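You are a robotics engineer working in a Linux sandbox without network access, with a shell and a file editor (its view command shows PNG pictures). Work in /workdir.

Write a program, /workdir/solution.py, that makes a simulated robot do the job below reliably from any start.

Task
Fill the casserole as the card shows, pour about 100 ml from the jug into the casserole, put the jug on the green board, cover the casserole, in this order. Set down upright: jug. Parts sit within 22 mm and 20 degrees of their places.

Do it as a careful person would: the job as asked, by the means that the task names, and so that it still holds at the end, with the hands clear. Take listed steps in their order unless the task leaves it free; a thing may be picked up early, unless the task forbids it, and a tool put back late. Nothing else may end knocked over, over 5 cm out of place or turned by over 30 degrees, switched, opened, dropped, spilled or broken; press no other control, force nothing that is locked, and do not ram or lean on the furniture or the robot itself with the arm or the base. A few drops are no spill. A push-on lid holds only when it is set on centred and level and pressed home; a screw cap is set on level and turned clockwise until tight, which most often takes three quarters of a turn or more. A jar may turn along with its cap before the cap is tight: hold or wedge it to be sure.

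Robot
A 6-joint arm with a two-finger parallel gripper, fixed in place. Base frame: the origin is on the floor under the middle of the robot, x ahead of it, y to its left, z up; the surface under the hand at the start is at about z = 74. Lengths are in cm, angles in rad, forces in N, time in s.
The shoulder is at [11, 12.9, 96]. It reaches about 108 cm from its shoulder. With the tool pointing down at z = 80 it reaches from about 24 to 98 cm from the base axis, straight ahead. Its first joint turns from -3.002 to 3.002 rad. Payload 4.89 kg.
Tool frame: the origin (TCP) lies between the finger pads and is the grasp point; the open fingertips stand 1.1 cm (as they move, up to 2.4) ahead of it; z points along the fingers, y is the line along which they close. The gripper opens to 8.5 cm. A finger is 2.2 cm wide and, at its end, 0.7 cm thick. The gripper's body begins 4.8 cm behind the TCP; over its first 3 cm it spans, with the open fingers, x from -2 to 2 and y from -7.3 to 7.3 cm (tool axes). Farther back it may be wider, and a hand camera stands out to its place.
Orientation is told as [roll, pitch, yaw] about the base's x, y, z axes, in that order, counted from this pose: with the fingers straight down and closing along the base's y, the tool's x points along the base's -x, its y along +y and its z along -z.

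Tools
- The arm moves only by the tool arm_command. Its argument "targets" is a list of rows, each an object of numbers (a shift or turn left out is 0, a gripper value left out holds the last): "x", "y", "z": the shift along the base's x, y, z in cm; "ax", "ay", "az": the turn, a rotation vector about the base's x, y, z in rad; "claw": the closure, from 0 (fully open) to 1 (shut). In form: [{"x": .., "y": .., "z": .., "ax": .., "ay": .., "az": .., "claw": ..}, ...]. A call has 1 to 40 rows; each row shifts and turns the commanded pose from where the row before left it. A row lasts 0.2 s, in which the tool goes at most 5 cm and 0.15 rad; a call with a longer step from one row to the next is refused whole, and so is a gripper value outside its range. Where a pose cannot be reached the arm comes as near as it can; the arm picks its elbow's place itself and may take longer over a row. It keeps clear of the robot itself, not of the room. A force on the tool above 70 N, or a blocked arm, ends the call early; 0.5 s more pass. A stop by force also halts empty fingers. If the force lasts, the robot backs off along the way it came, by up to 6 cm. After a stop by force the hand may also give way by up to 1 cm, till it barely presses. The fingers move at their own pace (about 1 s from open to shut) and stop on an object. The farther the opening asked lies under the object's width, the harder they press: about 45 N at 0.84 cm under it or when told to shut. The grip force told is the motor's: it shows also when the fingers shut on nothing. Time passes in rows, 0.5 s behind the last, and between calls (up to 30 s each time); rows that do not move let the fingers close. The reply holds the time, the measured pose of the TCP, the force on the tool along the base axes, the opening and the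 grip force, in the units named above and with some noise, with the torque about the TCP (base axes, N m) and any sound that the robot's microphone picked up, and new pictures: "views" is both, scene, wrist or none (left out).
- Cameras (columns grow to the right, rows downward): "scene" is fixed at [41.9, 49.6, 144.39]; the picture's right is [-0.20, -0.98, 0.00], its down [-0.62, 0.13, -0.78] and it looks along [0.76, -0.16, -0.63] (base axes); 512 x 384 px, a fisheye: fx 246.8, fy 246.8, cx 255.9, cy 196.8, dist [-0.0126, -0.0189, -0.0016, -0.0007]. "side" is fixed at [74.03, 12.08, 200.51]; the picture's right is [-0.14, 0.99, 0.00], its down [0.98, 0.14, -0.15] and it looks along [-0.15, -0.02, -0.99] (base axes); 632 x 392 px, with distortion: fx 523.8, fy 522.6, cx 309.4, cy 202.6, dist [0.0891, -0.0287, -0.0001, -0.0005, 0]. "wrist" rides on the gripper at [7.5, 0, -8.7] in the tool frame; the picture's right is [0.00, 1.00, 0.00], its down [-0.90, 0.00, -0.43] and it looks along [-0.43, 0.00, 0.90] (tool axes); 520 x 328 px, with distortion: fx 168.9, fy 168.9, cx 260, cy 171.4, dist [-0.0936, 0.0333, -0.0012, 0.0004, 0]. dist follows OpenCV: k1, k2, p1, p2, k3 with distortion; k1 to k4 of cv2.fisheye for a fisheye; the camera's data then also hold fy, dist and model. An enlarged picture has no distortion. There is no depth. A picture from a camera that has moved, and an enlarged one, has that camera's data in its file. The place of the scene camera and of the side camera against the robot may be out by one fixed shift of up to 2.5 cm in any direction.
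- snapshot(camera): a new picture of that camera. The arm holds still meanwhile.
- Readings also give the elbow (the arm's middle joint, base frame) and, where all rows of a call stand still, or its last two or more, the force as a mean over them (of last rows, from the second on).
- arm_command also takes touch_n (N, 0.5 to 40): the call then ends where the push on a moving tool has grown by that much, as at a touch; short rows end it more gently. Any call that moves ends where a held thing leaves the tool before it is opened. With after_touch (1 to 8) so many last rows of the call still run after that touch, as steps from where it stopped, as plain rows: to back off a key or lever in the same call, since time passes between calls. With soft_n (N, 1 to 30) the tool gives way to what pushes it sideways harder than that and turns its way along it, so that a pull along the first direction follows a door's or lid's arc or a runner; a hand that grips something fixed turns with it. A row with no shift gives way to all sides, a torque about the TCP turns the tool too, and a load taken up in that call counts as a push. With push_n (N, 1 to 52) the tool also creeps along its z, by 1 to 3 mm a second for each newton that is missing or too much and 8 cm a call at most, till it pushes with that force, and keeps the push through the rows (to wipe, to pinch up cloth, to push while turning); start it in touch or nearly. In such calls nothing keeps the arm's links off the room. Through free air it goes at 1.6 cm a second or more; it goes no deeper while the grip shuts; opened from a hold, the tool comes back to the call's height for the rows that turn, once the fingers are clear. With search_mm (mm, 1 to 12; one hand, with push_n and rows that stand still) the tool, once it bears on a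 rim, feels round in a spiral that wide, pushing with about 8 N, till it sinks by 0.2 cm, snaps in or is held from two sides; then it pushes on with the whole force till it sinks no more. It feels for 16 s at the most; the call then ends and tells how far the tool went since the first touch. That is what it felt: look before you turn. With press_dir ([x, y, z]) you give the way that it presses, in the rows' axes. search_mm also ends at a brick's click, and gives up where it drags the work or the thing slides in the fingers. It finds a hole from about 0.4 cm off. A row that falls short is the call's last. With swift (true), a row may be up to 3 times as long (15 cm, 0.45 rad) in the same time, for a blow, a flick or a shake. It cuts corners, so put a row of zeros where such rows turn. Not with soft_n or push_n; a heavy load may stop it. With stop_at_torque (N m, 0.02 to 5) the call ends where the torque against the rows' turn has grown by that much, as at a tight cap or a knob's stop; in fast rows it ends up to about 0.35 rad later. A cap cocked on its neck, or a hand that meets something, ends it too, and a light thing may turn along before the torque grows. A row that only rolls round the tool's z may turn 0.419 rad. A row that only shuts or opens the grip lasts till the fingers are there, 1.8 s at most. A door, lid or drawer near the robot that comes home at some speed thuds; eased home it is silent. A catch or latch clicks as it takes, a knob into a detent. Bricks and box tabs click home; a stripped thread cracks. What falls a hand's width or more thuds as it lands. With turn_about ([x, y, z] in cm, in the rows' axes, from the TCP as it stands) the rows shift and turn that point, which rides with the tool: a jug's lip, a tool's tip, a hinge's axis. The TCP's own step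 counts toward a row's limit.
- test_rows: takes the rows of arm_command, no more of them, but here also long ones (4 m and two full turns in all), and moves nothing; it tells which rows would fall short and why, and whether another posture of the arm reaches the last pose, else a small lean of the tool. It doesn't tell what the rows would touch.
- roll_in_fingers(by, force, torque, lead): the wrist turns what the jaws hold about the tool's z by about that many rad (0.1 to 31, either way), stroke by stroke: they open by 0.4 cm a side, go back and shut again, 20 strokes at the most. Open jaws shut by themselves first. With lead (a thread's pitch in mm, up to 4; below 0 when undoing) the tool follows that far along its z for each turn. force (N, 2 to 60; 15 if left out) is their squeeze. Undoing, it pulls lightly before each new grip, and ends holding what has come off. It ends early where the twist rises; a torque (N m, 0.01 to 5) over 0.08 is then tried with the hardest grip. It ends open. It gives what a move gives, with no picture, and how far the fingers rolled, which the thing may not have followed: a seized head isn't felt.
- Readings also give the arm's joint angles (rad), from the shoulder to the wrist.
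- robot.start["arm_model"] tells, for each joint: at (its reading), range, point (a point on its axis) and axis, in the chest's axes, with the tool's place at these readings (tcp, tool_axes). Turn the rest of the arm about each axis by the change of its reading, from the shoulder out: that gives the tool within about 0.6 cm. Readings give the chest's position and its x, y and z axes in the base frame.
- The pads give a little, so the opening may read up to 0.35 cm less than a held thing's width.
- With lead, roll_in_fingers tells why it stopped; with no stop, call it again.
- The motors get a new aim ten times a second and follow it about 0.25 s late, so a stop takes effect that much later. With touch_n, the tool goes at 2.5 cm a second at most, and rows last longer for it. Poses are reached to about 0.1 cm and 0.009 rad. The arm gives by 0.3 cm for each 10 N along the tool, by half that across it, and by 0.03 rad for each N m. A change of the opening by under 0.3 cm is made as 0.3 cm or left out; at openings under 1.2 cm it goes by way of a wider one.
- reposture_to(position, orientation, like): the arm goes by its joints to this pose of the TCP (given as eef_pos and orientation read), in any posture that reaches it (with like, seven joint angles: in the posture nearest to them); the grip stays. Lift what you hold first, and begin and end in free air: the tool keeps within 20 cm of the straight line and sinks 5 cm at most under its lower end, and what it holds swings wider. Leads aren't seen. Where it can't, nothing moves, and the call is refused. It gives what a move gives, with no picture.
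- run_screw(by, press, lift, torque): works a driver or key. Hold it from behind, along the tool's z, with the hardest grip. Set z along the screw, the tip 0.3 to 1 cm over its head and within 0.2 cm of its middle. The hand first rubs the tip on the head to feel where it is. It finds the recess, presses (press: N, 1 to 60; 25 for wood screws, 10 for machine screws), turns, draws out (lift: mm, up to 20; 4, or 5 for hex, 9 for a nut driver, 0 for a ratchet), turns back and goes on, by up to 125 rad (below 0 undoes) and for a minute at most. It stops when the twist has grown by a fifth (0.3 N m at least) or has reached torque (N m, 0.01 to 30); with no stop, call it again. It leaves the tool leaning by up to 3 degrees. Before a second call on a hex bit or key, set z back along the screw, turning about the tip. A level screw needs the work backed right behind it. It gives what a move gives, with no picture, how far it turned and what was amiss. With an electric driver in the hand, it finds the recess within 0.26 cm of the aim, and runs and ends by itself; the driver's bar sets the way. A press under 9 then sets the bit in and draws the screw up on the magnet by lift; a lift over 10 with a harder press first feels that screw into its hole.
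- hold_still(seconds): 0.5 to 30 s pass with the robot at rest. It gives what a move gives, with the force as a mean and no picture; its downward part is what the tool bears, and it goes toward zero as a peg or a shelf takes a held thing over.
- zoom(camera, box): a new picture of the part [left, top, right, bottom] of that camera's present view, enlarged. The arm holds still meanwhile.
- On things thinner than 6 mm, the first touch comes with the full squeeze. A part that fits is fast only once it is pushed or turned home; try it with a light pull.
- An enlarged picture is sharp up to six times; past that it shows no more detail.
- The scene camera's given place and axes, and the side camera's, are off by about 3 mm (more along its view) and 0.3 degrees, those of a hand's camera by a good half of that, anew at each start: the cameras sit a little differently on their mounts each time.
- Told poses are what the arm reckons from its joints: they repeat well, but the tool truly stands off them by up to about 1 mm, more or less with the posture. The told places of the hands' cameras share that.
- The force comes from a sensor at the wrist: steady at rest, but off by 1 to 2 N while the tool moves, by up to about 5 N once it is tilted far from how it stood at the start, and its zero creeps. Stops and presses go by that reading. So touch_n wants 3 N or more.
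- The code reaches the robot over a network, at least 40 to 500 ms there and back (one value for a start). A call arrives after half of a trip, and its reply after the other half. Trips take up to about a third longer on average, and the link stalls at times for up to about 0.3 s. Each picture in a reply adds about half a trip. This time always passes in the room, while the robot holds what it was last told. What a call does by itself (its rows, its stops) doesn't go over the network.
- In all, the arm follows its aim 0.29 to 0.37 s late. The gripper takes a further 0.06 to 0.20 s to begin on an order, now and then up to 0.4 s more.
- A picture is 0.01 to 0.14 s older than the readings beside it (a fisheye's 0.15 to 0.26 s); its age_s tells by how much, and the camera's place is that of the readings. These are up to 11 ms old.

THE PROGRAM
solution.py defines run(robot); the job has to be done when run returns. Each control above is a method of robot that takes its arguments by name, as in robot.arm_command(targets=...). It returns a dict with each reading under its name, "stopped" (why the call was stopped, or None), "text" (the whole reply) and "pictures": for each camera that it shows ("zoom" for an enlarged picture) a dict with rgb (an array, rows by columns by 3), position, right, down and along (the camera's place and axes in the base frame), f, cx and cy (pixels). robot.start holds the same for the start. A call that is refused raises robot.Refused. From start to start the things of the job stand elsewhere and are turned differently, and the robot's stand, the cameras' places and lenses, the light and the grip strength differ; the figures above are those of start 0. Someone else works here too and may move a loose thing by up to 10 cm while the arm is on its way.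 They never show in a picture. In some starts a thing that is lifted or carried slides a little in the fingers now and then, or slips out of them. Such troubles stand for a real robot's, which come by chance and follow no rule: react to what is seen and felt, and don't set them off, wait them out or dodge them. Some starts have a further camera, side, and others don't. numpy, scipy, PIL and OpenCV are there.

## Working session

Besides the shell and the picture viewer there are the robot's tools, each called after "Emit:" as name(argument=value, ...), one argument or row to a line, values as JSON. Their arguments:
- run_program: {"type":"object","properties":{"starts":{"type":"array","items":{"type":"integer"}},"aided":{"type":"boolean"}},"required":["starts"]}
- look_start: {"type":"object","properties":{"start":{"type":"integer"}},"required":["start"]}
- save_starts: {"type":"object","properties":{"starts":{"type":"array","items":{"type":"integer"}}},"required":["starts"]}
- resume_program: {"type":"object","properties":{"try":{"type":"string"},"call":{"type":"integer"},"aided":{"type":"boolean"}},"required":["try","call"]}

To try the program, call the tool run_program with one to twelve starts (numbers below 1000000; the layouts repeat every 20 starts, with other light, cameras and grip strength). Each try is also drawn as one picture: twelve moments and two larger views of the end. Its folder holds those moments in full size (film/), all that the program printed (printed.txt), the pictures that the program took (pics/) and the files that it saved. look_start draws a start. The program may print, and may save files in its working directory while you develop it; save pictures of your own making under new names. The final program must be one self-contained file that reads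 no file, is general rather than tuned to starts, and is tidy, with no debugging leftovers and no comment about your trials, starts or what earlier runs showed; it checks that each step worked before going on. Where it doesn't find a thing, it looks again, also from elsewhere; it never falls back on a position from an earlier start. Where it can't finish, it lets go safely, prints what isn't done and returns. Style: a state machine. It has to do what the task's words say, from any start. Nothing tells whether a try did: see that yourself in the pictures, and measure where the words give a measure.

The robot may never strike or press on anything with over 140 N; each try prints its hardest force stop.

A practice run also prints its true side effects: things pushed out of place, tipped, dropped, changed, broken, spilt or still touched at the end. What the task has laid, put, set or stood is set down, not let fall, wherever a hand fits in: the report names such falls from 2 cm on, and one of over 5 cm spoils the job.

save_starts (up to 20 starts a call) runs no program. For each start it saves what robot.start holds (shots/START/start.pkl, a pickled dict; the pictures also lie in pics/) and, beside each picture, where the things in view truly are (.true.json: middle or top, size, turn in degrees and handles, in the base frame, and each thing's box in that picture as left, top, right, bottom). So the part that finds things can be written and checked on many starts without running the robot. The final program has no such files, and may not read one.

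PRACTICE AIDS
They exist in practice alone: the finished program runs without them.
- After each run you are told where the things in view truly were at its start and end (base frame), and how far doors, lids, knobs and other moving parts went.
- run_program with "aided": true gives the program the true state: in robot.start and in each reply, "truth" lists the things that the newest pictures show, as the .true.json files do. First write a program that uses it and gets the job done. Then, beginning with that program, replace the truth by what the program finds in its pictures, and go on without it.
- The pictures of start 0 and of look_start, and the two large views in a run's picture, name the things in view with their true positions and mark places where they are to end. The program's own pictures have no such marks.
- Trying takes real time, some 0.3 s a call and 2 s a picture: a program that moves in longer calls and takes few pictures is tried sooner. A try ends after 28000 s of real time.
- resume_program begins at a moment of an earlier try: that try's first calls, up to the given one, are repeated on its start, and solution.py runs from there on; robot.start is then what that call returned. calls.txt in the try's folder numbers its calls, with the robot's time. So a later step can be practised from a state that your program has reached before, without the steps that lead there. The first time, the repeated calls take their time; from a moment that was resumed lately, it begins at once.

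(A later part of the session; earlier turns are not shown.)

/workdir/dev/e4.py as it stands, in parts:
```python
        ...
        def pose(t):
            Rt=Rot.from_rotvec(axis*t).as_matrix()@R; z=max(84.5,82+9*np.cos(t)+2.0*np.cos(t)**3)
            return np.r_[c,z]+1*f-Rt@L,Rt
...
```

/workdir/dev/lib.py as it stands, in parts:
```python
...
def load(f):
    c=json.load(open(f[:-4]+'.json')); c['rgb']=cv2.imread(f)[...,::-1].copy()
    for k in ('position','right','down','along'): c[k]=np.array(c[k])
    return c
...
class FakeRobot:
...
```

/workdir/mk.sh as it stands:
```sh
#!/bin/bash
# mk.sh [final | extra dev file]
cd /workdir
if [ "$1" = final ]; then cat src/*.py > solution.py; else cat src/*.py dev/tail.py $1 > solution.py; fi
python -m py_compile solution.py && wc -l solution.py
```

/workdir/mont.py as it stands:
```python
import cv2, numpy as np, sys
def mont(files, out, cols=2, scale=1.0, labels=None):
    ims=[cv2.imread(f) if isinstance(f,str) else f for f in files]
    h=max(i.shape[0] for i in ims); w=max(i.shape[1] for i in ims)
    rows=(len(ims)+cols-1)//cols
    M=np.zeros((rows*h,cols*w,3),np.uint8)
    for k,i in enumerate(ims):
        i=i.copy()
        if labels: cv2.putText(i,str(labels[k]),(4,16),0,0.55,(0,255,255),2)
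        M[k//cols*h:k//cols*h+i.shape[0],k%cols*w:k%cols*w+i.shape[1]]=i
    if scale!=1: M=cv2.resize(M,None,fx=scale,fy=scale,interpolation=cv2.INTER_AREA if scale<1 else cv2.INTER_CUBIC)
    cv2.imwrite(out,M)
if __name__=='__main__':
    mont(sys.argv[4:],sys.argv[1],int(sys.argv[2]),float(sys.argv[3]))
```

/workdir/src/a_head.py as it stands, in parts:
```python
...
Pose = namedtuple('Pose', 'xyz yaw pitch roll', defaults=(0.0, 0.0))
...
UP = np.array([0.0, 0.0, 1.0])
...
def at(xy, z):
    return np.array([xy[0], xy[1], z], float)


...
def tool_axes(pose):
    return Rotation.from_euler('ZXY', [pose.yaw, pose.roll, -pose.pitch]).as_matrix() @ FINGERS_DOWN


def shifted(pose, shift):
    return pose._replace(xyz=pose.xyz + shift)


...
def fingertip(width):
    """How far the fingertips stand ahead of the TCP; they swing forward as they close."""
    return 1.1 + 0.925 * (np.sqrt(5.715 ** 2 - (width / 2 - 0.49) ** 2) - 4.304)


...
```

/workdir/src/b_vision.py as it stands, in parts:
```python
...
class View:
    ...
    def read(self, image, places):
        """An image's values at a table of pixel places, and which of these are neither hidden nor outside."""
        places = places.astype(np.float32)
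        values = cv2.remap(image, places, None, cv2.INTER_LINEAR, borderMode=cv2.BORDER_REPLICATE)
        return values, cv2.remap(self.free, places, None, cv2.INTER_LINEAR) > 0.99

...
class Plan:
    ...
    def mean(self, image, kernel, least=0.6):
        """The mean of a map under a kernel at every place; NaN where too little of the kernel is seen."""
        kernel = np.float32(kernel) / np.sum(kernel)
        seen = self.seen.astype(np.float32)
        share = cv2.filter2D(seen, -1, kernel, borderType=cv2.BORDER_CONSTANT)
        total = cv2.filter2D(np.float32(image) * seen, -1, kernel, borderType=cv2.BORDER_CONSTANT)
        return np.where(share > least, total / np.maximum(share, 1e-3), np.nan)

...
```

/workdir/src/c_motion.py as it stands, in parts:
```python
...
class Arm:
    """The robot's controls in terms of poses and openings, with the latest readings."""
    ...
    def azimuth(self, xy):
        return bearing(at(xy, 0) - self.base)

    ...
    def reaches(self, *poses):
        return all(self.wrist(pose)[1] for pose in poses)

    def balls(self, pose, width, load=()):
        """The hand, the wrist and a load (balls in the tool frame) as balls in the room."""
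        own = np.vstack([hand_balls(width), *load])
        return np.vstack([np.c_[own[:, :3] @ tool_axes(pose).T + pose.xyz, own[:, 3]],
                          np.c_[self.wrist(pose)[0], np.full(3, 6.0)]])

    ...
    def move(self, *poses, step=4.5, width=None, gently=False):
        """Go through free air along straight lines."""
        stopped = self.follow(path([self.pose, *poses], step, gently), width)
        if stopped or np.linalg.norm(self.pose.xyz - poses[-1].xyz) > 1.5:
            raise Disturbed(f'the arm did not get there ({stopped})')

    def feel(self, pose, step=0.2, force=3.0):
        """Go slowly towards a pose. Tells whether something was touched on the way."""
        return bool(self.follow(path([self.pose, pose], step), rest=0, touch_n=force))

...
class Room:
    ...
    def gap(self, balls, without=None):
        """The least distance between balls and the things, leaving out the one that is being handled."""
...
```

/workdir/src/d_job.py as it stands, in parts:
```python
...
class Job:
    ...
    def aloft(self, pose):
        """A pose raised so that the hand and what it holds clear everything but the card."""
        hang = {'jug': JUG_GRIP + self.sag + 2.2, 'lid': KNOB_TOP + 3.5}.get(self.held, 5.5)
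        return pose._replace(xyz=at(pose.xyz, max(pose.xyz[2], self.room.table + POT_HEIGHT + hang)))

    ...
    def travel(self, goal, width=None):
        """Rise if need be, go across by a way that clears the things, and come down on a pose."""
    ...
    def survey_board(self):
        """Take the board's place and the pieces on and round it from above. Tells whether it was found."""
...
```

```bash
cd /workdir && cat src/d_job.py
```

```text
# ---------------------------------------------------------------- planning grasps

LEANS = (0, 0.08, 0.14, 0.2, 0.28, 0.36, 0.45)


def pinch(piece, yaw, pitch, roll):
    """The pose with the pads round a piece and the fingertips just over its foot."""
    axes, half = tool_axes(Pose(UP, yaw, pitch, roll)), piece.kind.half[1]
    tip = fingertip(2 * half)
    lowest = min((axes @ [x, y, tip])[2] for x in (-1.1, 1.1) for y in (-half - 0.5, half + 0.5))
    xy = piece.xy - axes[:2, 2] * (tip - 0.8)
    return Pose(at(xy, piece.z + piece.kind.tips - lowest), yaw, pitch, roll)


def hand_yaws(arm, piece, first):
    """The headings with which a piece can be gripped; first is the one liked best if it is round."""
    outward = arm.azimuth(piece.xy)
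    yaws = piece.yaw + np.pi * np.arange(2) if piece.kind.oriented else first + np.radians(np.arange(0, 360, 30))
    return outward + wrap(yaws - outward)


def gape(room, piece):
    """The opening with which the fingers come down round a piece."""
    return 2 * piece.kind.half[1] + (0.9 if room.in_pot(piece.xy) else 1.8)


def crowding(arm, room, pose, width, without=None):
    """A cost for coming down on a pose with little room."""
    gap = min(room.gap(arm.balls(shifted(pose, rise * UP), width), without) for rise in (0, 2, 5))
    return 4 * max(0.4 - gap, 0) + 0.3 * max(1 - gap, 0)


def plan_put(arm, room, goal, take):
    """The cheapest pose for setting down what was taken in a pose, as (cost, pose), or None."""
    options = []
    for yaw in hand_yaws(arm, goal, bearing(goal.xy - room.pot.xy)):
        put = pinch(goal, yaw, take.pitch, 0.0 if goal.kind is BEEF else take.roll)
        if arm.reaches(put, shifted(put, 11 * UP)):
            twist = abs(yaw - take.yaw) + abs(yaw - arm.azimuth(goal.xy))
            options.append((crowding(arm, room, put, 2 * goal.kind.half[1] + RELEASE) + 0.03 * twist, put))
    return min(options, key=itemgetter(0), default=None)


def plan_take(arm, room, piece, goal, failed):
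    """The cheapest pose for taking a piece to its goal, as (cost, pose), or None; failed lists (xy, yaw) tried."""
    outward, options = arm.azimuth(piece.xy), []
    for yaw in hand_yaws(arm, piece, outward):
        takes = (pinch(piece, yaw, lean * np.cos(outward - yaw), lean * np.sin(outward - yaw)) for lean in LEANS)
        take = next((take for take in takes if arm.reaches(take, shifted(take, 11 * UP))), None)
        if take:
            tried = sum(distance(xy, piece.xy) < 2 and abs(wrap(yaw - old, np.pi)) < 0.4 for xy, old in failed)
            options.append((crowding(arm, room, take, gape(room, piece), piece) + 0.15 * abs(yaw - outward)
                            + abs(take.pitch) + 3 * abs(take.roll) + tried, take))
    plans = [(cost, take, plan_put(arm, room, goal, take)) for cost, take in sorted(options, key=itemgetter(0))[:3]]
    return min(((cost + put[0], take) for cost, take, put in plans if put), key=itemgetter(0), default=None)


def backed_off(pose, length):
    return shifted(pose, -length * tool_axes(pose)[:, 2])


def plan_jug_grasp(arm, room, xy, z, yaws, pitches):
    """A slanted pose with the TCP on the jug's axis that can be entered along the fingers, or None."""
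    options, outward = [], arm.azimuth(xy)
    for yaw, pitch in itertools.product(outward + wrap(np.array(yaws) - outward), pitches):
        pose = Pose(at(xy, z + JUG_GRIP), yaw, pitch)
        way = [pose, backed_off(pose, 4), backed_off(pose, 9), shifted(pose, 11 * UP)]
        if arm.reaches(*way):
            gap = min(room.gap(arm.balls(each, arm.opening), room.jug) for each in way)
            options.append((3 * max(2 - gap, 0) - pitch + 0.2 * abs(yaw - arm.pose.yaw), gap, pose))
    _, gap, pose = min(options, key=itemgetter(0), default=(0, 0, None))
    return pose if gap > 0.3 else None


def pouring(room, upright, sag, tilt):
    """The pose with the jug tilted forward, its lip just over a free part of the casserole's floor.

    upright is the hand's pose with the jug upright, and sag how far the jug has slid down in the fingers.
    """
    lip = tool_axes(upright).T @ (JUG_OUTER * heading(upright.yaw) + (JUG_HEIGHT - JUG_GRIP - sag) * UP)
    pose = Pose(at(room.pot.xy, room.table + max(7.2 + JUG_HEIGHT * np.cos(tilt), POT_HEIGHT + 1)), upright.yaw,
                upright.pitch - tilt)
    return shifted(pose, 4.5 * heading(upright.yaw) - tool_axes(pose) @ lip)


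def plan_pour(arm, room, upright, sag):
    """The hand's upright pose from which to pour, best along the gap between the joints; None if there is none."""
    options, outward = [], arm.azimuth(room.pot.xy)
    for off in np.radians(np.arange(0, 360, 10)):
        pose = upright._replace(yaw=outward + wrap(room.pot.yaw + off - outward))
        way = [pouring(room, pose, sag, tilt) for tilt in np.linspace(0, MOST_TILT, 7)]
        if arm.reaches(*way):
            gap = min(room.gap(arm.balls(each, arm.width), room.jug) for each in way)
            options.append((3 * max(1.5 - gap, 0) + abs(wrap(off, np.pi)) + 0.15 * abs(pose.yaw - upright.yaw), way[0]))
    return min(options, key=itemgetter(0), default=(0, None))[1]


def knob_pose(lid, yaw, pitch):
    pose = Pose(at(lid.xy, lid.z + KNOB_UNDER + 0.6), yaw, pitch)
    return backed_off(pose, fingertip(2 * KNOB_RADIUS) - 1.1)


# ---------------------------------------------------------------- the job

class Job:
    """The state machine: each state does one step, checks it and returns the next state."""

    def __init__(self, robot):
        self.arm, self.room = Arm(robot), Room()
        self.tries, self.failed = Counter(), []
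        self.held = self.taken = self.chosen = None
        self.first_ml = self.left_ml = None
        self.sag = self.tilt = 0.0
        self.surveyed = self.inspected = self.poured = self.jug_put = self.covered = False

    def attempt(self, what, most):
        self.tries[what] += 1
        if self.tries[what] > most:
            raise Unfinished(f'could not {what}')
        return self.tries[what]

    def missing(self):
        return [place for place in RECIPE if place not in self.room.filled]

    def decide(self):
        if self.held == 'jug':
            return self.put_jug if self.poured else self.pour
        if self.held == 'lid':
            return self.cover
        if self.held:
            return self.place_piece
        if not self.surveyed:
            return self.find_casserole
        if self.missing():
            return self.choose_piece
        if not self.inspected:
            return self.inspect_filling
        if not self.jug_put:
            return self.take_jug
        if not self.covered:
            return self.take_lid
        return self.finish

    # ------------------------------------------------------------ moving about

    def aloft(self, pose):
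        """A pose raised so that the hand and what it holds clear everything but the card."""
        hang = {'jug': JUG_GRIP + self.sag + 2.2, 'lid': KNOB_TOP + 3.5}.get(self.held, 5.5)
        return pose._replace(xyz=at(pose.xyz, max(pose.xyz[2], self.room.table + POT_HEIGHT + hang)))

    def load(self):
        """What is held, as balls in the tool frame."""
        if not self.held:
            return ()
        axes = tool_axes(self.taken)
        if self.held == 'jug':
            return [np.r_[(2.8 - JUG_GRIP - self.sag) * UP @ axes, 3.0]]
        if self.held == 'lid':
            return [np.r_[point @ axes, 1.5] for point in circle((0, 0), -KNOB_UNDER, LID_OUTER - 1.3, 24)]
        length, radius = self.held.half
        return [[side * (length - radius), 0, 3.3 - radius, radius] for side in (1, -1)]

    def travel(self, goal, width=None):
        """Rise if need be, go across by a way that clears the things, and come down on a pose."""
        arm, room = self.arm, self.room
        first, last = self.aloft(arm.pose), self.aloft(goal)
        middle = between(first, last, 0.5)
        inward = 0.3 * UP - heading(arm.azimuth(middle.xyz))
        for way in [[first, last]] + [[first, shifted(middle, pull * inward), last] for pull in (6, 12, 20)]:
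            gaps = [room.gap(arm.balls(pose, max(arm.width, width or 0), self.load())) for pose in [first] + path(way, 4.5)]
            if min(gaps) > min(1.2, gaps[0], gaps[-1]) - 0.1:
                break
        way = [pose for pose, before in zip(way, [arm.pose] + way) if np.linalg.norm(pose.xyz - before.xyz) > 0.2]
        careful = self.held in ('jug', 'lid')
        arm.move(*way, goal, step=3.5 if careful else 4.5, width=width, gently=careful)

    def look_from(self, xy, rise, back, pitch=0.0, yaw=None):
        """Bring the camera over a place, the fingers wide open if they are empty."""
        self.travel(self.arm.overhead(xy, self.room.table + rise, back, pitch, yaw), None if self.held else self.arm.opening)

    def lookouts(self, *shifts):
        """Views of the table from high over the casserole, shifted to its right and towards the card."""
        pot = self.room.pot
        for right, ahead in shifts:
            self.look_from(pot.xy + (turn(pot.yaw * UP) @ [right, ahead, 0])[:2], 50, 8)
            yield self.arm.overview()

    def keep_hold(self):
        if not self.arm.holds():
            raise Disturbed('what was held has left the fingers')

    # ------------------------------------------------------------ finding the way about

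    def find_casserole(self):
        arm, room = self.arm, self.room
        self.attempt('find the casserole', 6)
        here = Pose(at(arm.pose.xyz, max(arm.pose.xyz[2], room.table + 34)), arm.pose.yaw)
        poses = [here] + [here._replace(yaw=arm.azimuth(here.xyz) + side, pitch=0.3) for side in (0.9, 0, -0.9)]
        poses += [Pose(at(arm.base + 52 * heading(yaw), room.table + 44), yaw, 0.2) for yaw in (-0.3, -0.9, 0.2)]
        for pose in filter(arm.reaches, poses):
            self.travel(pose)
            for xy in spot_pot(arm.overview(), room.table):
                pot = fit_pot(arm.look(circle(xy, room.table + 6, 20)), xy, room.table, 2.5, 1.0)
                if pot.quality > 0.7 and self.measure_casserole(pot.xy):
                    return self.decide if self.surveyed else self.find_card
        return self.find_casserole

    def measure_casserole(self, xy):
        """Take the casserole's place and turn from above. Tells whether it was there."""
        arm, room = self.arm, self.room
        for aside in (0, 0.6):
            self.look_from(xy, 40, 8, yaw=arm.azimuth(xy) + aside)
            view = arm.look(circle(xy, room.table + 4, 24))
            pot = fit_pot(view, xy, room.table, 2.5, 0.0 if self.surveyed else 2.0)
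            if pot.quality > 0.7 and pot.yaw is not None:
                right = (room.card.yaw if room.card else arm.azimuth(pot.xy)) - np.pi / 2
                room.pot = pot._replace(yaw=right + wrap(pot.yaw - right, np.pi))
                arm.grey = table_grey(view, pot, arm.grey)
                return True
        return False

    def find_card(self):
        room = self.room
        for back, aside in ((10, 0), (16, 0.3), (6, -0.3)):
            self.look_from(room.pot.xy, 40, back, 0.3, room.pot.yaw + np.pi / 2 + aside)
            card = find_card(self.arm.overview(), room.pot)
            if card and card.quality > 0.6:
                room.card = card
                return self.feel_floor
        raise Unfinished('could not find the card')

    def feel_floor(self):
        """Take the table's height from a touch on the floor of the empty casserole."""
        arm, room = self.arm, self.room
        expected = Pose(at(room.pot.xy, room.pot.z + POT_FLOOR + fingertip(2.0)), arm.pose.yaw)
        self.travel(self.aloft(expected), 2.0)
        if not self.casserole_in_place():
            return self.find_casserole
        arm.move(shifted(expected, 2.0 * UP), step=3.5)
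        touched = arm.feel(shifted(expected, -2 * UP))
        table = arm.pose.xyz[2] - fingertip(arm.width) - POT_FLOOR
        if not touched or abs(table - room.pot.z) > 1.8:
            raise Disturbed('the floor of the casserole is not where it was seen')
        room.table, self.surveyed = table, True
        return self.decide if self.measure_casserole(room.pot.xy) else self.find_casserole

    def casserole_in_place(self):
        pot = track_pot(self.arm.overview(), self.room.pot)
        return bool(pot) and distance(pot.xy, self.room.pot.xy) < 1.0

    def survey_board(self):
        """Take the board's place and the pieces on and round it from above. Tells whether it was found."""
        arm, room = self.arm, self.room
        searched = (find_board(view, room.table) for view in self.lookouts((0, 0), (25, -8), (45, -15), (-20, -10)))
        for board in itertools.chain([room.board], searched):
            for _ in range(2):
                if board:
                    self.look_from(board.xy, 42, 10, -0.05)
                    view = arm.look(circle(board.xy, room.table + 2, 23))
                    board = find_board(view, room.table)
                if board and board.quality > 0.8:
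                    room.board = board
                    self.note_pieces(view, board.xy, 24)
                    return True
        return False

    def note_pieces(self, view, xy, half, kinds=KINDS):
        """Renew the list of loose pieces for a round part of the room."""
        room = self.room
        goals = [room.goal(place) for place in room.filled]
        inside = room.in_pot(xy)
        room.loose = [piece for piece in room.loose if distance(piece.xy, xy) > half or piece.kind not in kinds]
        room.loose += [piece for piece in find_pieces(view, xy, half, room.ground, kinds)
                       if room.in_pot(piece.xy) == inside and not room.on_card(piece.xy)
                       and all(distance(piece.xy, goal.xy) > 2 for goal in goals if goal.kind.colour == piece.kind.colour)]

    # ------------------------------------------------------------ filling

    def choose_piece(self):
        """Pick a piece for the next place: the farthest first, as the first places suit a leaning hand best."""
        arm, room, place = self.arm, self.room, self.missing()[0]
        options = []
        for piece in room.loose:
            plan = piece.kind is place.kind and plan_take(arm, room, piece, room.goal(place), self.failed)
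            if plan:
                merit = 0.05 * distance(piece.xy, arm.base) + 2 * piece.quality + 5 * room.in_pot(piece.xy)
                options.append((plan[0] - merit, piece, plan[1]))
        if not options:
            return self.search_piece
        _, self.chosen, self.taken = min(options, key=itemgetter(0))
        return self.take_piece

    def search_piece(self):
        """Look for the next piece on the board, then in the casserole, then all over the table."""
        arm, room, place = self.arm, self.room, self.missing()[0]
        self.attempt(f'find {name_of(place)}', 5)

        def found():
            return any(piece.kind is place.kind for piece in room.loose)

        self.survey_board()
        if not found():
            self.look_into_casserole()
        if not found():
            for view in self.lookouts((22, -10), (0, -22), (45, -12), (-25, -10)):
                self.note_pieces(view, view.eye[:2] + 8 * heading(arm.pose.yaw)[:2], 35, [place.kind])
                if found():
                    break
        return self.choose_piece

    def take_piece(self):
        arm, room, place, piece = self.arm, self.room, self.missing()[0], self.chosen
        self.attempt(f'take {name_of(place)}', 5)
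        kind = piece.kind
        self.travel(self.aloft(self.taken), gape(room, piece))
        view = arm.look(circle(piece.xy, piece.z + 1, kind.half[0] + 5))
        seen = find_pieces(view, piece.xy, 3, room.ground, [other for other in KINDS if other.colour == kind.colour])
        room.loose = [other for other in room.loose if other is not piece]
        piece = min(seen, key=lambda other: distance(other.xy, piece.xy), default=None)
        if not piece or distance(piece.xy, self.chosen.xy) > 1.5:
            raise Disturbed(f'the {kind.name} is no longer where it was')
        piece = piece._replace(kind=kind)
        plan = plan_take(arm, room, piece, room.goal(place), self.failed)
        if not plan:
            return self.choose_piece
        self.taken = take = plan[1]
        self.failed.append((piece.xy, take.yaw))
        arm.move(self.aloft(take), shifted(take, (height(kind) + 0.5) * UP), step=3.5)
        if arm.feel(take, step=0.5, force=4) and arm.pose.xyz[2] > take.xyz[2] + 0.4:
            raise Disturbed(f'the fingers met something over the {kind.name}')
        arm.grip(2 * kind.half[1] - kind.squeeze)
        if arm.squeeze < 5:
            arm.grip(arm.asked - 0.3)
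        if not arm.holds():
            raise Disturbed(f'the fingers closed on no {kind.name}')
        self.held = kind
        self.failed.pop()
        arm.move(self.aloft(take), step=3)
        self.keep_hold()
        return self.place_piece

    def place_piece(self):
        arm, room, place = self.arm, self.room, self.missing()[0]
        self.attempt(f'place {name_of(place)}', 10)
        plan = plan_put(arm, room, room.goal(place), self.taken)
        if not plan:
            raise Unfinished(f'the place of {name_of(place)} is out of reach')
        put = plan[1]
        self.travel(self.aloft(put))
        self.keep_hold()
        if not self.casserole_in_place():
            return self.find_casserole
        arm.move(shifted(put, 2.2 * UP), step=3.5)
        arm.feel(shifted(put, -1.0 * UP), step=0.25)
        self.keep_hold()
        arm.grip(max(arm.width + 0.7, 2 * place.kind.half[1] + RELEASE))
        self.held = None
        room.filled.append(place)
        arm.move(self.aloft(put), step=3.5)
        return self.check_piece

    def check_piece(self):
        room = self.room
        view = self.arm.look(circle(room.pot.xy, room.table + 2, 12))
        if not self.in_place(view, room.filled[-1]):
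            self.look_into_casserole()
        return self.decide

    def in_place(self, view, place):
        goal = self.room.goal(place)
        seen = find_pieces(view, goal.xy, 3, lambda kind, xy: goal.z, [place.kind])
        return any(distance(piece.xy, goal.xy) < 1.6 for piece in seen)

    def look_into_casserole(self):
        """Strike off the places that are not filled as they should be, and note the pieces that lie astray."""
        arm, room = self.arm, self.room
        doubted = [place for place in room.filled if place.kind is not BEEF or not any(other.rise for other in room.filled)]
        for back, aside in ((1, 0), (6, 0.7), (6, -0.7)):
            self.look_from(room.pot.xy, 31, back, -0.15, arm.azimuth(room.pot.xy) + aside)
            view = arm.look(circle(room.pot.xy, room.table + 6, 15))
            pot = track_pot(view, room.pot)
            if not pot or distance(pot.xy, room.pot.xy) > 1.0:
                self.measure_casserole((pot or room.pot).xy)
                raise Disturbed('the casserole has moved')
            doubted = [place for place in doubted if not self.in_place(view, place)]
            if not doubted:
                break
        room.filled = [place for place in room.filled if place not in doubted]
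        self.note_pieces(view, room.pot.xy, POT_INNER, [kind for kind in KINDS if any(place.kind is kind for place in self.missing())])

    def inspect_filling(self):
        self.attempt('get the filling right', 5)
        self.look_into_casserole()
        self.inspected = not self.missing()
        if self.inspected and not self.survey_board():
            raise Unfinished('could not find the board')
        return self.decide

    # ------------------------------------------------------------ pouring

    def search_jug_and_lid(self):
        arm, room = self.arm, self.room
        for view in self.lookouts((-15, -8), (0, -18), (-30, -12), (25, -12)):
            for xy in spot_lid(view, room.table):
                lid = room.lid or fit_lid(arm.look(circle(xy, room.table + 2, 17)), xy, room.table)
                room.lid = lid if lid.quality > 0.7 else None
            taken = [(room.pot.xy, POT_OUTER + 2)] + ([(room.lid.xy, LID_OUTER + 2)] if room.lid else [])
            for xy in spot_jug(view, room.table, taken):
                jug = room.jug or fit_wine(arm.look(circle(xy, room.table + 4, 10)), xy, room.table)
                room.jug = jug if jug.quality > 0.6 and not room.on_card(jug.xy) else None
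            if room.jug and room.lid:
                break
        return self.decide

    def take_jug(self):
        arm, room = self.arm, self.room
        tries = self.attempt('find and take the jug', 12)
        if not room.jug:
            return self.search_jug_and_lid
        xy, z = room.jug.xy, room.ground(BEEF, room.jug.xy)
        self.look_from(xy, 27, 0, -0.2, arm.azimuth(xy) + 0.5 * (tries % 3 - 2) * (tries > 2))
        view = arm.look(circle(xy, z + 8, 8))
        jug = fit_jug(view, fit_jug(view, xy, z, 2.5).xy, z)
        room.jug = jug if jug.quality > 0.6 else None
        if not room.jug:
            return self.search_jug_and_lid
        take = plan_jug_grasp(arm, room, jug.xy, z, [jug.yaw + np.pi], np.radians([45, 37, 29, 20]))
        if not take:
            raise Unfinished('there is no room to take the jug')
        self.travel(self.aloft(backed_off(take, 9)))
        arm.move(backed_off(take, 9), step=2.5)
        view = arm.look(np.vstack([circle(jug.xy, z + rise, 5) for rise in (-1, JUG_HEIGHT + 1)]))
        seen = fit_wine(view, jug.xy, z)
        if seen.quality < 0.5 or distance(seen.xy, jug.xy) > 1:
            raise Disturbed('the jug is no longer where it was')
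        self.note_wine(wine_level(view, jug.xy, z, 0.5)[1])
        if arm.feel(take, step=0.5) and np.linalg.norm(arm.pose.xyz - take.xyz) > 0.5:
            arm.move(backed_off(take, 9), step=2.5)
            raise Disturbed('the fingers met something on the way to the jug')
        arm.grip(2 * JUG_OUTER - 1.2)
        if not arm.holds() or abs(arm.width - 2 * JUG_OUTER) > 0.5:
            self.let_go_of_jug()
            raise Disturbed('the fingers did not close on the jug')
        self.held, self.taken, self.sag, room.jug = 'jug', take, 0.0, None
        arm.move(self.aloft(take), step=3, gently=True)
        self.keep_hold()
        return self.decide

    def note_wine(self, ml):
        if ml is not None:
            self.first_ml, self.left_ml = self.first_ml or ml, ml

    def read_held_jug(self):
        """Take the wine's level and how far the jug has slid. Tells whether the level was clear."""
        arm = self.arm
        foot = arm.pose.xyz[2] - JUG_GRIP
        view = arm.look(np.vstack([circle(arm.pose.xyz, foot + rise, 4) for rise in (-3, JUG_HEIGHT)]))
        seen, ml = wine_level(view, arm.pose.xyz[:2], foot - self.sag, 1.8)
        self.sag = foot - seen
        self.note_wine(ml)
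        return ml is not None

    def pour(self):
        arm, room = self.arm, self.room
        self.attempt('pour the wine', 8)
        upright = plan_pour(arm, room, self.taken, self.sag)
        if not upright:
            raise Unfinished('there is no room to pour')
        self.travel(upright._replace(xyz=at(room.pot.xy, room.table + POT_HEIGHT + 19) - 10 * heading(upright.yaw)))
        self.keep_hold()
        pot = track_pot(arm.overview(), room.pot)
        if not pot or distance(pot.xy, room.pot.xy) > 1.5:
            room.pot = pot or room.pot
            return self.pour
        self.read_held_jug()
        if self.first_ml is None:
            raise Unfinished('could not see how much wine there is')
        aim = max(self.first_ml - POUR_ML, 0)
        lag = self.left_ml - jug_holds(self.tilt) if self.tilt else 2.0
        start, self.tilt = max(tilt_for(self.left_ml) - 0.12, 0), tilt_for(aim - lag)

        def tilts(first, last, step):
            return [pouring(room, upright, self.sag, tilt) for tilt in np.linspace(first, last, int(abs(last - first) / step) + 2)]

        self.travel(pouring(room, upright, self.sag, 0))
        stopped = arm.follow(tilts(0, start, 0.06) + tilts(start, self.tilt, 0.018), rest=6)
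        stopped = arm.follow(tilts(upright.pitch - arm.pose.pitch, 0, 0.08), rest=3) or stopped
        if stopped:
            raise Disturbed(f'the pour was cut short ({stopped})')
        self.keep_hold()
        if not self.read_held_jug():
            self.left_ml = aim
        self.poured = self.left_ml < aim + 6 or self.tilt >= MOST_TILT
        return self.decide

    def let_go_of_jug(self):
        self.arm.grip(self.arm.opening)
        self.held = None
        self.arm.move(backed_off(self.arm.pose, 9), step=2)

    def put_jug(self):
        arm, room, board = self.arm, self.room, self.room.board
        self.attempt('put the jug on the board', 5)
        put = plan_jug_grasp(arm, room, board.xy, board.z, np.radians(np.arange(0, 360, 15)), [self.taken.pitch])
        if not put:
            raise Unfinished('there is no room to put the jug on the board')
        self.travel(self.aloft(put))
        self.keep_hold()
        self.read_held_jug()
        arm.move(shifted(put, (max(self.sag, 0) + 1.5) * UP), step=3, gently=True)
        if not arm.feel(shifted(put, -1.5 * UP)):
            raise Disturbed('the jug did not touch down')
        room.jug = Spot(board.xy, board.z, put.yaw + np.pi, 1.0)
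        self.let_go_of_jug()
        return self.check_jug

    def check_jug(self):
        """The jug is to stand upright in the middle of the board."""
        arm, room = self.arm, self.room
        if not self.survey_board():
            raise Unfinished('could not find the board')
        jug = fit_wine(arm.look(circle(room.jug.xy, room.board.z + 4, 9)), room.jug.xy, room.board.z)
        self.jug_put = jug.quality > 0.5 and distance(jug.xy, room.board.xy) < 2
        return self.decide

    # ------------------------------------------------------------ covering

    def take_lid(self):
        arm, room = self.arm, self.room
        self.attempt('find and take the lid', 10)
        if not room.lid:
            return self.search_jug_and_lid
        self.look_from(room.lid.xy, room.lid.z - room.table + 29, 4)
        lid = fit_lid(arm.look(circle(room.lid.xy, room.lid.z + 2, 16)), room.lid.xy, room.lid.z)
        room.lid = lid if lid.quality > 0.7 else None
        if not room.lid:
            return self.search_jug_and_lid
        takes = (knob_pose(lid, arm.azimuth(lid.xy), lean) for lean in LEANS)
        take = next((take for take in takes if arm.reaches(take, shifted(take, 12 * UP))), None)
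        if not take:
            raise Unfinished('the lid is out of reach')
        arm.move(shifted(take, 6 * UP), width=2 * KNOB_RADIUS + 2.5)
        seen = fit_lid(arm.overview(), lid.xy, lid.z)
        if seen.quality < 0.5 or distance(seen.xy, lid.xy) > 0.7:
            raise Disturbed('the lid is no longer where it was')
        arm.move(shifted(take, 2.5 * UP), step=2)
        if arm.feel(take, step=0.4) and arm.pose.xyz[2] > take.xyz[2] + 0.5:
            raise Disturbed('the fingers met something over the knob')
        arm.grip(2 * KNOB_RADIUS - 1.2)
        if not arm.holds() or abs(arm.width - 2 * KNOB_RADIUS) > 0.7:
            raise Disturbed('the fingers did not close on the knob')
        self.held, self.taken, room.lid = 'lid', take, None
        arm.move(self.aloft(take), step=3, gently=True)
        self.keep_hold()
        return self.cover

    def cover(self):
        arm, room = self.arm, self.room
        self.attempt('put the lid on', 8)
        seat = Spot(room.pot.xy, room.table + POT_HEIGHT - LID_SKIRT, 0.0, 1.0)
        put = knob_pose(seat, arm.azimuth(seat.xy), self.taken.pitch)
        self.travel(shifted(put, 9 * UP))
        self.keep_hold()
        view = arm.overview()
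        pot = track_pot(view, room.pot)
        if not pot or distance(pot.xy, room.pot.xy) > 1.5:
            room.pot = pot or room.pot
            return self.cover
        lid = fit_lid(view, seat.xy, seat.z + 9, 1.0)
        put = shifted(put, at(pot.xy - lid.xy, 0))
        arm.move(shifted(put, 2 * UP), step=2.5, gently=True)
        arm.feel(shifted(put, -1.5 * UP), force=5)
        print('seat', arm.pose.xyz - put.xyz)
        arm.grip(2 * KNOB_RADIUS + 2.5)
        self.held, room.lid = None, seat
        arm.move(shifted(put, 6 * UP), step=2.5)
        return self.check_lid

    def check_lid(self):
        arm, room = self.arm, self.room
        self.look_from(room.pot.xy, 40, 8)
        lid = fit_lid(arm.look(circle(room.pot.xy, room.lid.z, 19)), room.lid.xy, room.lid.z)
        self.covered = lid.quality > 0.7 and distance(lid.xy, room.pot.xy) < 0.7
        return self.decide

    def finish(self):
        print(f'Done: filled, {self.first_ml - self.left_ml:.0f} ml poured, the jug on the board, the lid on.')

    # ------------------------------------------------------------ when things go wrong

    def recover(self):
        arm = self.arm
        self.attempt('go on after so many upsets', 40)
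        if self.held and not arm.holds():
            self.held = None
        if not self.held:
            arm.grip(arm.width + 0.8)
        arm.move(self.aloft(arm.pose), step=2.5)
        if self.surveyed and not self.held and self.missing():
            return self.search_piece
        return self.decide

    def give_up(self, reason):
        print(f'Not finished: {reason}.')


def run(robot):
    job = Job(robot)
    state = job.decide
    try:
        while state:
            try:
                state = state()
            except Disturbed as upset:
                print(f'Trying again: {upset}.')
                state = job.recover
    except (Unfinished, robot.Refused) as reason:
        job.give_up(reason)
```

View /workdir/start0/pics/000_scene.png

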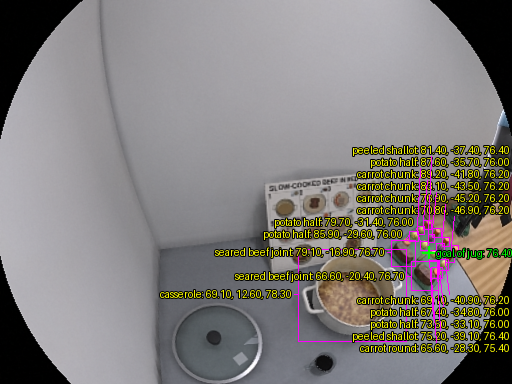

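```bash
cd /workdir && python dev/an.py 009; python dev/an.py 010; python dev/an.py 011; python dev/an.py 012; ls runs/010_start4 runs/010_start4/film; cat runs/010_start4/printed.txt | head -30
```

```text
== 009_start0 end t  155.3 
    155.3 GIVEUP could not find the casserole | find_casserole  [76.73 16.41 88.  ] y27 p8 r-0 w2.92/2.52 13.4N [-0.2  0.6 -0.6]
   worst piece: off 63.8 cm, turn 70, tilt 0
== 009_start1 end t  559.6 
   worst piece: off 0.5 cm, turn 3, tilt 0
== 009_start2 end t  116.7 
    116.7 GIVEUP could not find the casserole | find_casserole  [ 74.16 -47.36  88.08] y-15 p12 r-0 w2.89/2.52 9.9N [-0.7  0.1 -
   worst piece: off 53.4 cm, turn 84, tilt 0
== 009_start3 end t  526.8 
   tilted: pic 22 t141 carrot chunk [70.3, -14.3, 76.2] tilt 92 yaw 159.0
   tilted: pic 45 t284 carrot chunk [60.8, 23.0, 76.0] tilt 92 yaw 146.0
   tilted: pic 59 t362 potato half [78.6, 17.5, 76.0] tilt 103 yaw 25.0
   tilted: pic 80 t464 potato half [78.2, 12.8, 82.7] tilt 39 yaw -45.0
   tilted: pic 80 t464 potato half [76.6, 13.4, 80.7] tilt 20 yaw 138.0
   tilted: pic 85 t488 potato half [78.1, 13.6, 75.8] tilt 177 yaw -105.0
   tilted: pic 85 t488 potato half [72.4, 10.2, 75.9] tilt 157 yaw 131.0
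   tilted: pic 85 t488 potato half [68.5, 8.4, 75.9] tilt 126 yaw -153.0
     79.5 ! the fingers met something over the carrot chunk | take_piece  [ 66.69 -30.48  79.71] y-27 p0 r0 w4.76/4.74 0.1N [0.4 0.2 1.4] 
    118.7 ! the fingers met something over the carrot chunk | take_piece  [ 67.95 -24.03  79.72] y-21 p-0 r-0 w4.72/4.74 0.0N [0.9 0.6 1.2
    136.6 ! the arm did not get there (stopped in row 4: the held thin | take_piece  [ 69.08 -17.72  87.74] y-16 p0 r-0 w2.56/2.52 0.1N [-0.3  0.4 -0
    229.4 ! the carrot chunk is no longer where it was | take_piece  [ 70.23 -14.57  88.05] y17 p-0 r-0 w4.72/4.74 0.1N [0.5 0.8 0.5]
    247.1 ! the carrot chunk is no longer where it was | take_piece  [ 70.18 -14.46  88.1 ] y17 p-0 r0 w4.72/4.74 0.0N [-0.1  0.6  0.
    355.6 ! the fingers met something over the potato half | take_piece  [76.76 14.85 80.4 ] y-61 p-0 r0 w4.08/4.10 0.1N [-0.8  1.4  3. ]
    395.7 ! the potato half is no longer where it was | take_piece  [77.79 12.73 87.98] y54 p-0 r0 w4.12/4.10 0.1N [-0.5  0.9  0.6] 
    481.4 ! the fingers met something over the potato half | take_piece  [78.64 18.01 80.35] y13 p0 r-1 w4.04/4.10 0.1N [-1.7  2.1  1.6] 
    500.6 ! the fingers met something over the potato half | take_piece  [74.88 14.25 80.48] y-77 p0 r0 w4.20/4.10 0.8N [-0.8  1.4  4.7] 
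    520.7 ! the fingers met something over the potato half | take_piece  [75.18 14.08 79.22] y-54 p-0 r0 w4.16/4.10 0.0N [0.1 0.7 2. ] st
    526.8 GIVEUP could not take the potato half for place 8 | take_piece  [ 52.62 -17.08 106.86] y-20 p-3 r0 w8.52/8.52 0.1N [0.4 1.3 0.6]
   worst piece: off 49.1 cm, turn 74, tilt 177
== 010_start4 end t  560.2 
   tilted: pic 41 t296 potato half [32.9, -66.1, 76.0] tilt 180 yaw 58.0
   tilted: pic 44 t320 potato half [55.3, -55.6, 75.8] tilt 180 yaw 10.0
    130.5 ! the arm did not get there (stopped in row 5: the held thin | take_piece  [ 38.07 -77.39  87.92] y-67 p0 r0 w2.52/2.52 0.0N [ 0.2  0.1 -0.
    290.2 ! the arm did not get there (stopped in row 4: the held thin | place_piece  [ 37.42 -65.05  88.05] y-150 p0 r0 w2.77/2.75 0.0N [0.7 0.3 0.3]
    560.2 GIVEUP the lid is out of reach | take_lid  [ 90.97 -23.28  94.22] y-16 p0 r0 w8.51/8.51 0.1N [1.1 0.2 0.2] 
   worst piece: off 0.6 cm, turn 6, tilt 180
== 010_start5 end t  363.3 
    241.1 ! the fingers closed on no potato half | take_piece  [ 77.91 -30.77  77.34] y-51 p0 r0 w2.44/2.45 0.2N [-0.4  0.5  0.
    301.2 ! the fingers met something over the potato half | take_piece  [ 76.23 -35.49  78.01] y-12 p-0 r-0 w5.04/5.04 0.3N [0.  0.4 1.6
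    315.7 ! the fingers met something over the potato half | take_piece  [ 76.28 -35.48  78.02] y-13 p-0 r-0 w5.04/5.04 0.2N [-0.1 -0.1  
    329.4 ! the fingers met something over the potato half | take_piece  [ 76.24 -35.43  78.02] y-11 p-0 r-0 w5.04/5.04 0.1N [-0.3  0.2  
    343.6 ! the fingers met something over the potato half | take_piece  [ 76.26 -35.5   78.02] y-12 p-0 r0 w5.04/5.04 0.1N [-0.2  0.7  1
    358.0 ! the fingers met something over the potato half | take_piece  [ 76.31 -35.46  78.01] y-14 p-0 r-0 w5.04/5.04 0.5N [0.2 0.2 1.5
    363.3 GIVEUP could not take the potato half for place 12 | take_piece  [ 78.72 -29.19 106.84] y-22 p-3 r0 w8.52/8.52 0.0N [-0.6 -0.2 -0
   worst piece: off 45.7 cm, turn 82, tilt 0
== 010_start6 end t  649.7 
    131.2 ! the fingers closed on no carrot chunk | take_piece  [ 65.98 -18.85  77.69] y-17 p0 r-0 w2.21/2.22 0.1N [ 0.3 -0.4  0
   worst piece: off 0.4 cm, turn 3, tilt 0
== 010_start7 end t  585.2 
   worst piece: off 0.3 cm, turn 3, tilt 0
== 010_start8 end t  612.0 
   worst piece: off 0.8 cm, turn 5, tilt 0
== 010_start9 end t  584.6 
   worst piece: off 0.6 cm, turn 4, tilt 0
== 010_start10 end t  543.2 
   worst piece: off 0.3 cm, turn 5, tilt 0
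== 010_start11 end t   80.7 
     80.7 GIVEUP could not find the beef joint for place 2 | search_piece  [ 46.61 -13.1  106.92] y-18 p-3 r0 w8.52/8.52 0.1N [0.9 0.6 0.2]
   worst piece: off 49.1 cm, turn 72, tilt 0
== 011_start4 end t  303.6 
   worst piece: off 49.9 cm, turn 5, tilt 0
== 012_start3 end t  335.6 
    204.2 ! the arm did not get there (stopped in row 5: the held thin | take_piece  [ 64.09 -10.26  88.06] y5 p0 r0 w2.28/2.29 0.0N [-0.2  0.5 -0.1]
   worst piece: off 49.0 cm, turn 7, tilt 0
runs/010_start4:
calls.txt
data.pkl
film
film.png
log.txt
pics
printed.txt
solution.py

runs/010_start4/film:
00_0s.png
01_29s.png
02_59s.png
03_83s.png
04_107s.png
05_142s.png
06_188s.png
07_232s.png
08_289s.png
09_360s.png
10_473s.png
11_560s.png
130 again: the arm did not get there (stopped in row 5: the held thing left the tool; the commanded pose is now the measured one)
290 again: the arm did not get there (stopped in row 4: the held thing left the tool; the commanded pose is now the measured one)
Not finished: the lid is out of reach.
```

```bash
cd /workdir && python - <<'E'
exec(open('dev/lib.py').read())
s=FakeRobot(0).start
print(s['arm_model']['range'])
a=Arm(FakeRobot(0)); print(a.base,a.length,a.offset,a.stretch,a.link,a.twist_limit)
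ims=[]
for n in range(20):
    st=FakeRobot(n).start
    p=st['pictures']
    if 'side' in p: ims.append((n,p['side']['rgb'][...,::-1]))
print([n for n,_ in ims])
mont([i for _,i in ims[:6]],'v/a.png',3,0.8,labels=[str(n) for n,_ in ims[:6]])
for n in range(20):
    import json
    f=glob.glob(f'shots/{n}/pics/*.true.json')
    T={}
    for g in f:
        j=json.load(open(g)); 
        for t in (j if isinstance(j,list) else j['things']): T[(t['name'],tuple(t['centre']))]=t
    pot=[t for t in T.values() if t['name']=='casserole']
    ps=np.array([t['centre'][:2] for t in T.values() if t['name']!='casserole'])
    a=Arm(FakeRobot(n)); r=np.linalg.norm(ps-a.base[:2],axis=1) if len(ps) else [0]
    print(n, pot[0]['centre'][:2] if pot else None, pot[0]['yaw'] if pot else None, len(ps), ps.mean(0) if len(ps) else None, '%.0f..%.0f'%(min(r),max(r)))
E
```

```text
[[-2.96706, 2.96706], [-1.65806, 1.95477], [0.0, 0.0], [0.03491, 2.86234], [-1.15192, 4.76475], [-2.96706, 2.96706], [-3.05433, 3.05433]]
[ 5.99  0.01 95.99] 24.20500757980683 13.407299000000004 81.70264790135286 9.999832000000001 2.97433
[0, 1, 2, 3, 4, 5, 6, 7, 8, 9, 10, 11, 12, 13, 14, 15, 16, 17, 18, 19]
0 [69.1, 12.6] -93.0 15 [ 76.74 -35.  ] 64..93
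1 [62.4, 13.7] -81.0 15 [ 44.15 -30.42] 37..63
2 [66.0, -45.1] -134.0 15 [ 38.28 -78.08] 74..95
3 [68.6, 18.2] -92.0 15 [ 58.53 -19.71] 39..68
4 [63.5, -53.6] -138.0 15 [ 28.78 -72.25] 57..88
5 [67.1, 8.9] -93.0 15 [ 80.78 -26.91] 65..94
6 [70.2, 15.5] -89.0 15 [ 56.72 -21.17] 43..67
7 [69.7, 15.0] -88.0 15 [ 64.36 -34.25] 51..82
8 [62.4, -50.6] -137.0 15 [ 21.54 -71.73] 56..87
9 [61.6, -42.9] -138.0 15 [ 24.88 -63.99] 55..80
10 [64.4, 14.3] -89.0 15 [ 72.67 -24.63] 53..84
11 [64.0, 19.6] -93.0 15 [ 52.67 -15.19] 31..61
12 [70.5, -42.7] -138.0 15 [ 38.82 -69.04] 66..89
13 [69.2, 18.7] -89.0 15 [ 47.55 -16.71] 35..62
14 [68.7, 12.0] -92.0 15 [ 80.47 -29.51] 68..92
15 [66.0, -39.9] -134.0 15 [ 36.16 -66.51] 55..86
16 [69.3, 27.4] -89.0 15 [ 50.2 -19.9] 38..61
17 [70.1, -42.1] -138.0 15 [ 30.27 -68.23] 55..86
18 [60.8, -44.2] -133.0 15 [ 31.21 -69.43] 58..87
19 [67.8, 13.3] -90.0 15 [ 64.73 -33.75] 51..79
```

View /workdir/v/a.png

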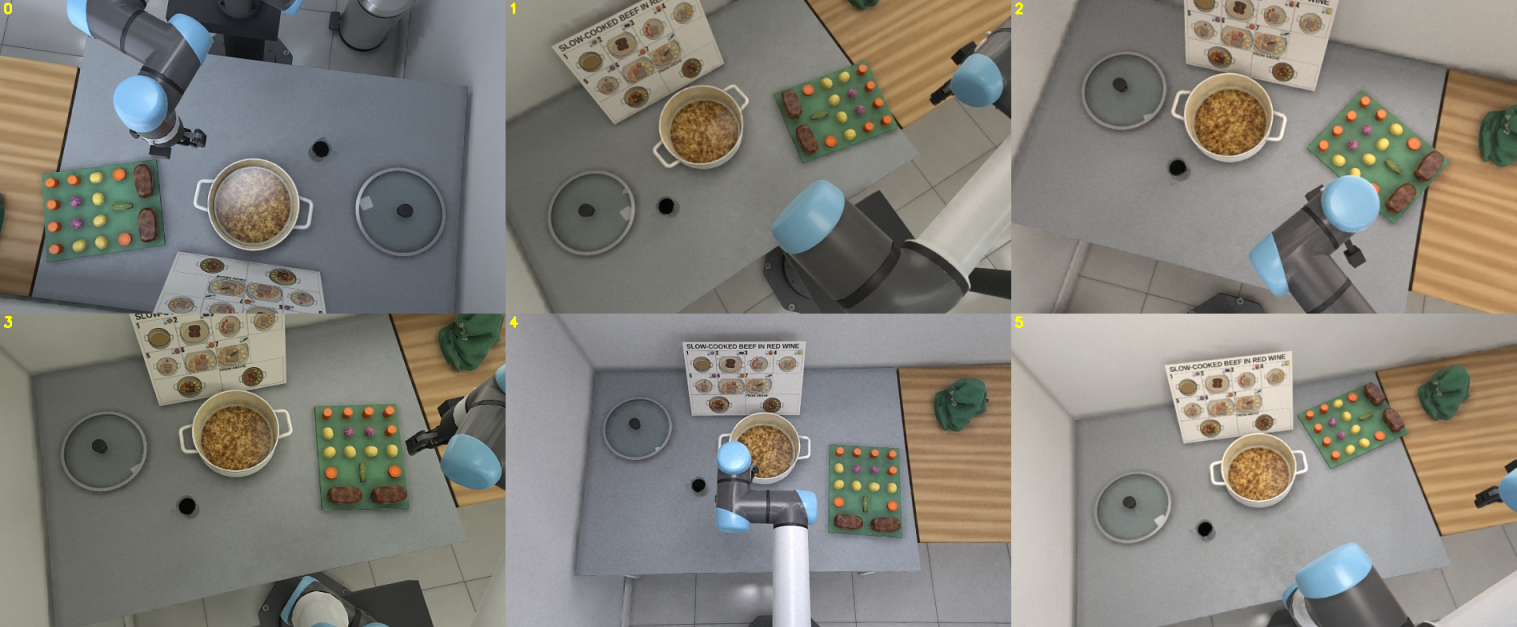

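```bash
cd /workdir && cat > dev/x_tip.py <<'E'
def DEV(job):
    def go():
        arm, room = job.arm, job.room
        st = job.find_casserole
        while st != job.decide: st = st()
        job.survey_board()
        xy = np.array([60., -22.]); az = arm.azimuth(xy)
        for yaw, deg in ((az, 48), (az, 56), (az, 64), (az + 2.5, -72), (az + 2.5, -80), (az + 2.5, -87)):
            p = Pose(at(xy, 82), yaw, np.radians(deg))
            if not arm.reaches(p, shifted(p, -6 * UP)): print(deg, 'no reach'); continue
            job.travel(job.aloft(p), 3.2); arm.move(p, step=2)
            t = arm.feel(shifted(p, -8 * UP), step=0.3, force=3)
            r = job.arm.robot.hold_still(seconds=0.5)
            tips = min((tool_axes(p) @ [x, 0, fingertip(3.2)])[2] for x in (-1.1, 1.1)) + arm.pose.xyz[2] - room.table
            print(deg, t, 'tcp %.2f tips %.2f gap %.2f' % (arm.pose.xyz[2] - room.table, tips, room.gap(arm.balls(arm.pose, 3.2)) - 1), r['ft_force'], r['moment'])
            arm.move(job.aloft(p), step=2)
    return go
E
./mk.sh dev/x_tip.py
```

```text
1512 solution.py
```

Emit:
run_program(
  starts=[0],
  aided=true,
)

```text
start 0: the program ran to its end; ended at 698 s after 308 calls; force stops 0; side effects: none; picture: runs/013_start0/film.png
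truly, at the start (base frame, cm): casserole middle [69.1, 12.6, 78.3], turned -93.0 degrees; seared beef joint middle [66.6, -20.4, 76.7], turned 19.0 degrees; seared beef joint middle [79.1, -16.9, 76.7], turned 13.0 degrees; carrot chunk middle [70.8, -46.9, 76.2], turned 73.0 degrees; carrot chunk middle [76.9, -45.2, 76.2], turned 19.0 degrees; carrot chunk middle [83.1, -43.5, 76.2], turned 159.0 degrees; carrot chunk middle [89.2, -41.8, 76.2], turned 68.0 degrees; carrot chunk middle [69.1, -40.9, 76.2], turned 61.0 degrees; potato half middle [67.4, -34.8, 76.0], turned 107.0 degrees; potato half middle [73.5, -33.1, 76.0], turned -163.0 degrees; potato half middle [79.7, -31.4, 76.0], turned 131.0 degrees; potato half middle [85.9, -29.6, 76.0], turned 52.0 degrees; potato half middle [87.6, -35.7, 76.0], turned 122.0 degrees; peeled shallot middle [75.2, -39.1, 76.4], turned 22.0 degrees; peeled shallot middle [81.4, -37.4, 76.4], turned 103.0 degrees; carrot round middle [65.6, -28.3, 75.4], turned 129.0 degrees
truly, at the end (base frame, cm): casserole middle [69.1, 12.6, 78.3], turned -93.0 degrees; seared beef joint middle [65.7, 12.2, 76.4], turned 87.0 degrees; seared beef joint middle [72.4, 12.0, 76.4], turned 87.0 degrees; carrot chunk middle [64.9, 20.5, 75.9], turned 46.0 degrees; carrot chunk middle [69.5, 21.3, 75.9], turned -41.0 degrees; carrot chunk middle [73.8, 19.7, 75.9], turned -114.0 degrees; carrot chunk middle [76.9, 16.5, 75.9], turned 123.0 degrees; carrot chunk middle [61.5, 17.2, 75.9], turned 62.0 degrees; potato half middle [61.0, 8.2, 75.8], turned -154.0 degrees; potato half middle [64.3, 4.7, 75.8], turned -122.0 degrees; potato half middle [68.8, 3.5, 75.8], turned 87.0 degrees; potato half middle [73.2, 4.5, 75.8], turned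 118.0 degrees; potato half middle [76.5, 7.6, 75.8], turned 146.0 degrees; peeled shallot middle [60.2, 12.7, 76.2], turned 48.0 degrees; peeled shallot middle [77.9, 11.9, 76.2], turned 127.0 degrees; carrot round middle [66.0, 14.7, 78.9], turned 146.0 degrees
48 True tcp 6.01 tips 3.65 gap -1.48 [-0.7, -1.0, -0.5] [0.14, -0.08, 0.14]
56 True tcp 6.03 tips 3.83 gap -1.62 [-0.7, -1.9, -0.6] [0.2, -0.08, 0.26]
64 True tcp 6.08 tips 4.08 gap -1.40 [-0.7, -2.1, -0.6] [0.18, -0.08, 0.3]
72 again: the arm did not get there (stopped in row 5: the arm was blocked (forearm on something outside); the commanded pose is now the measured one)
seat [0.04 0.06 0.01]
Done: filled, 96 ml poured, the jug on the board, the lid on.
```

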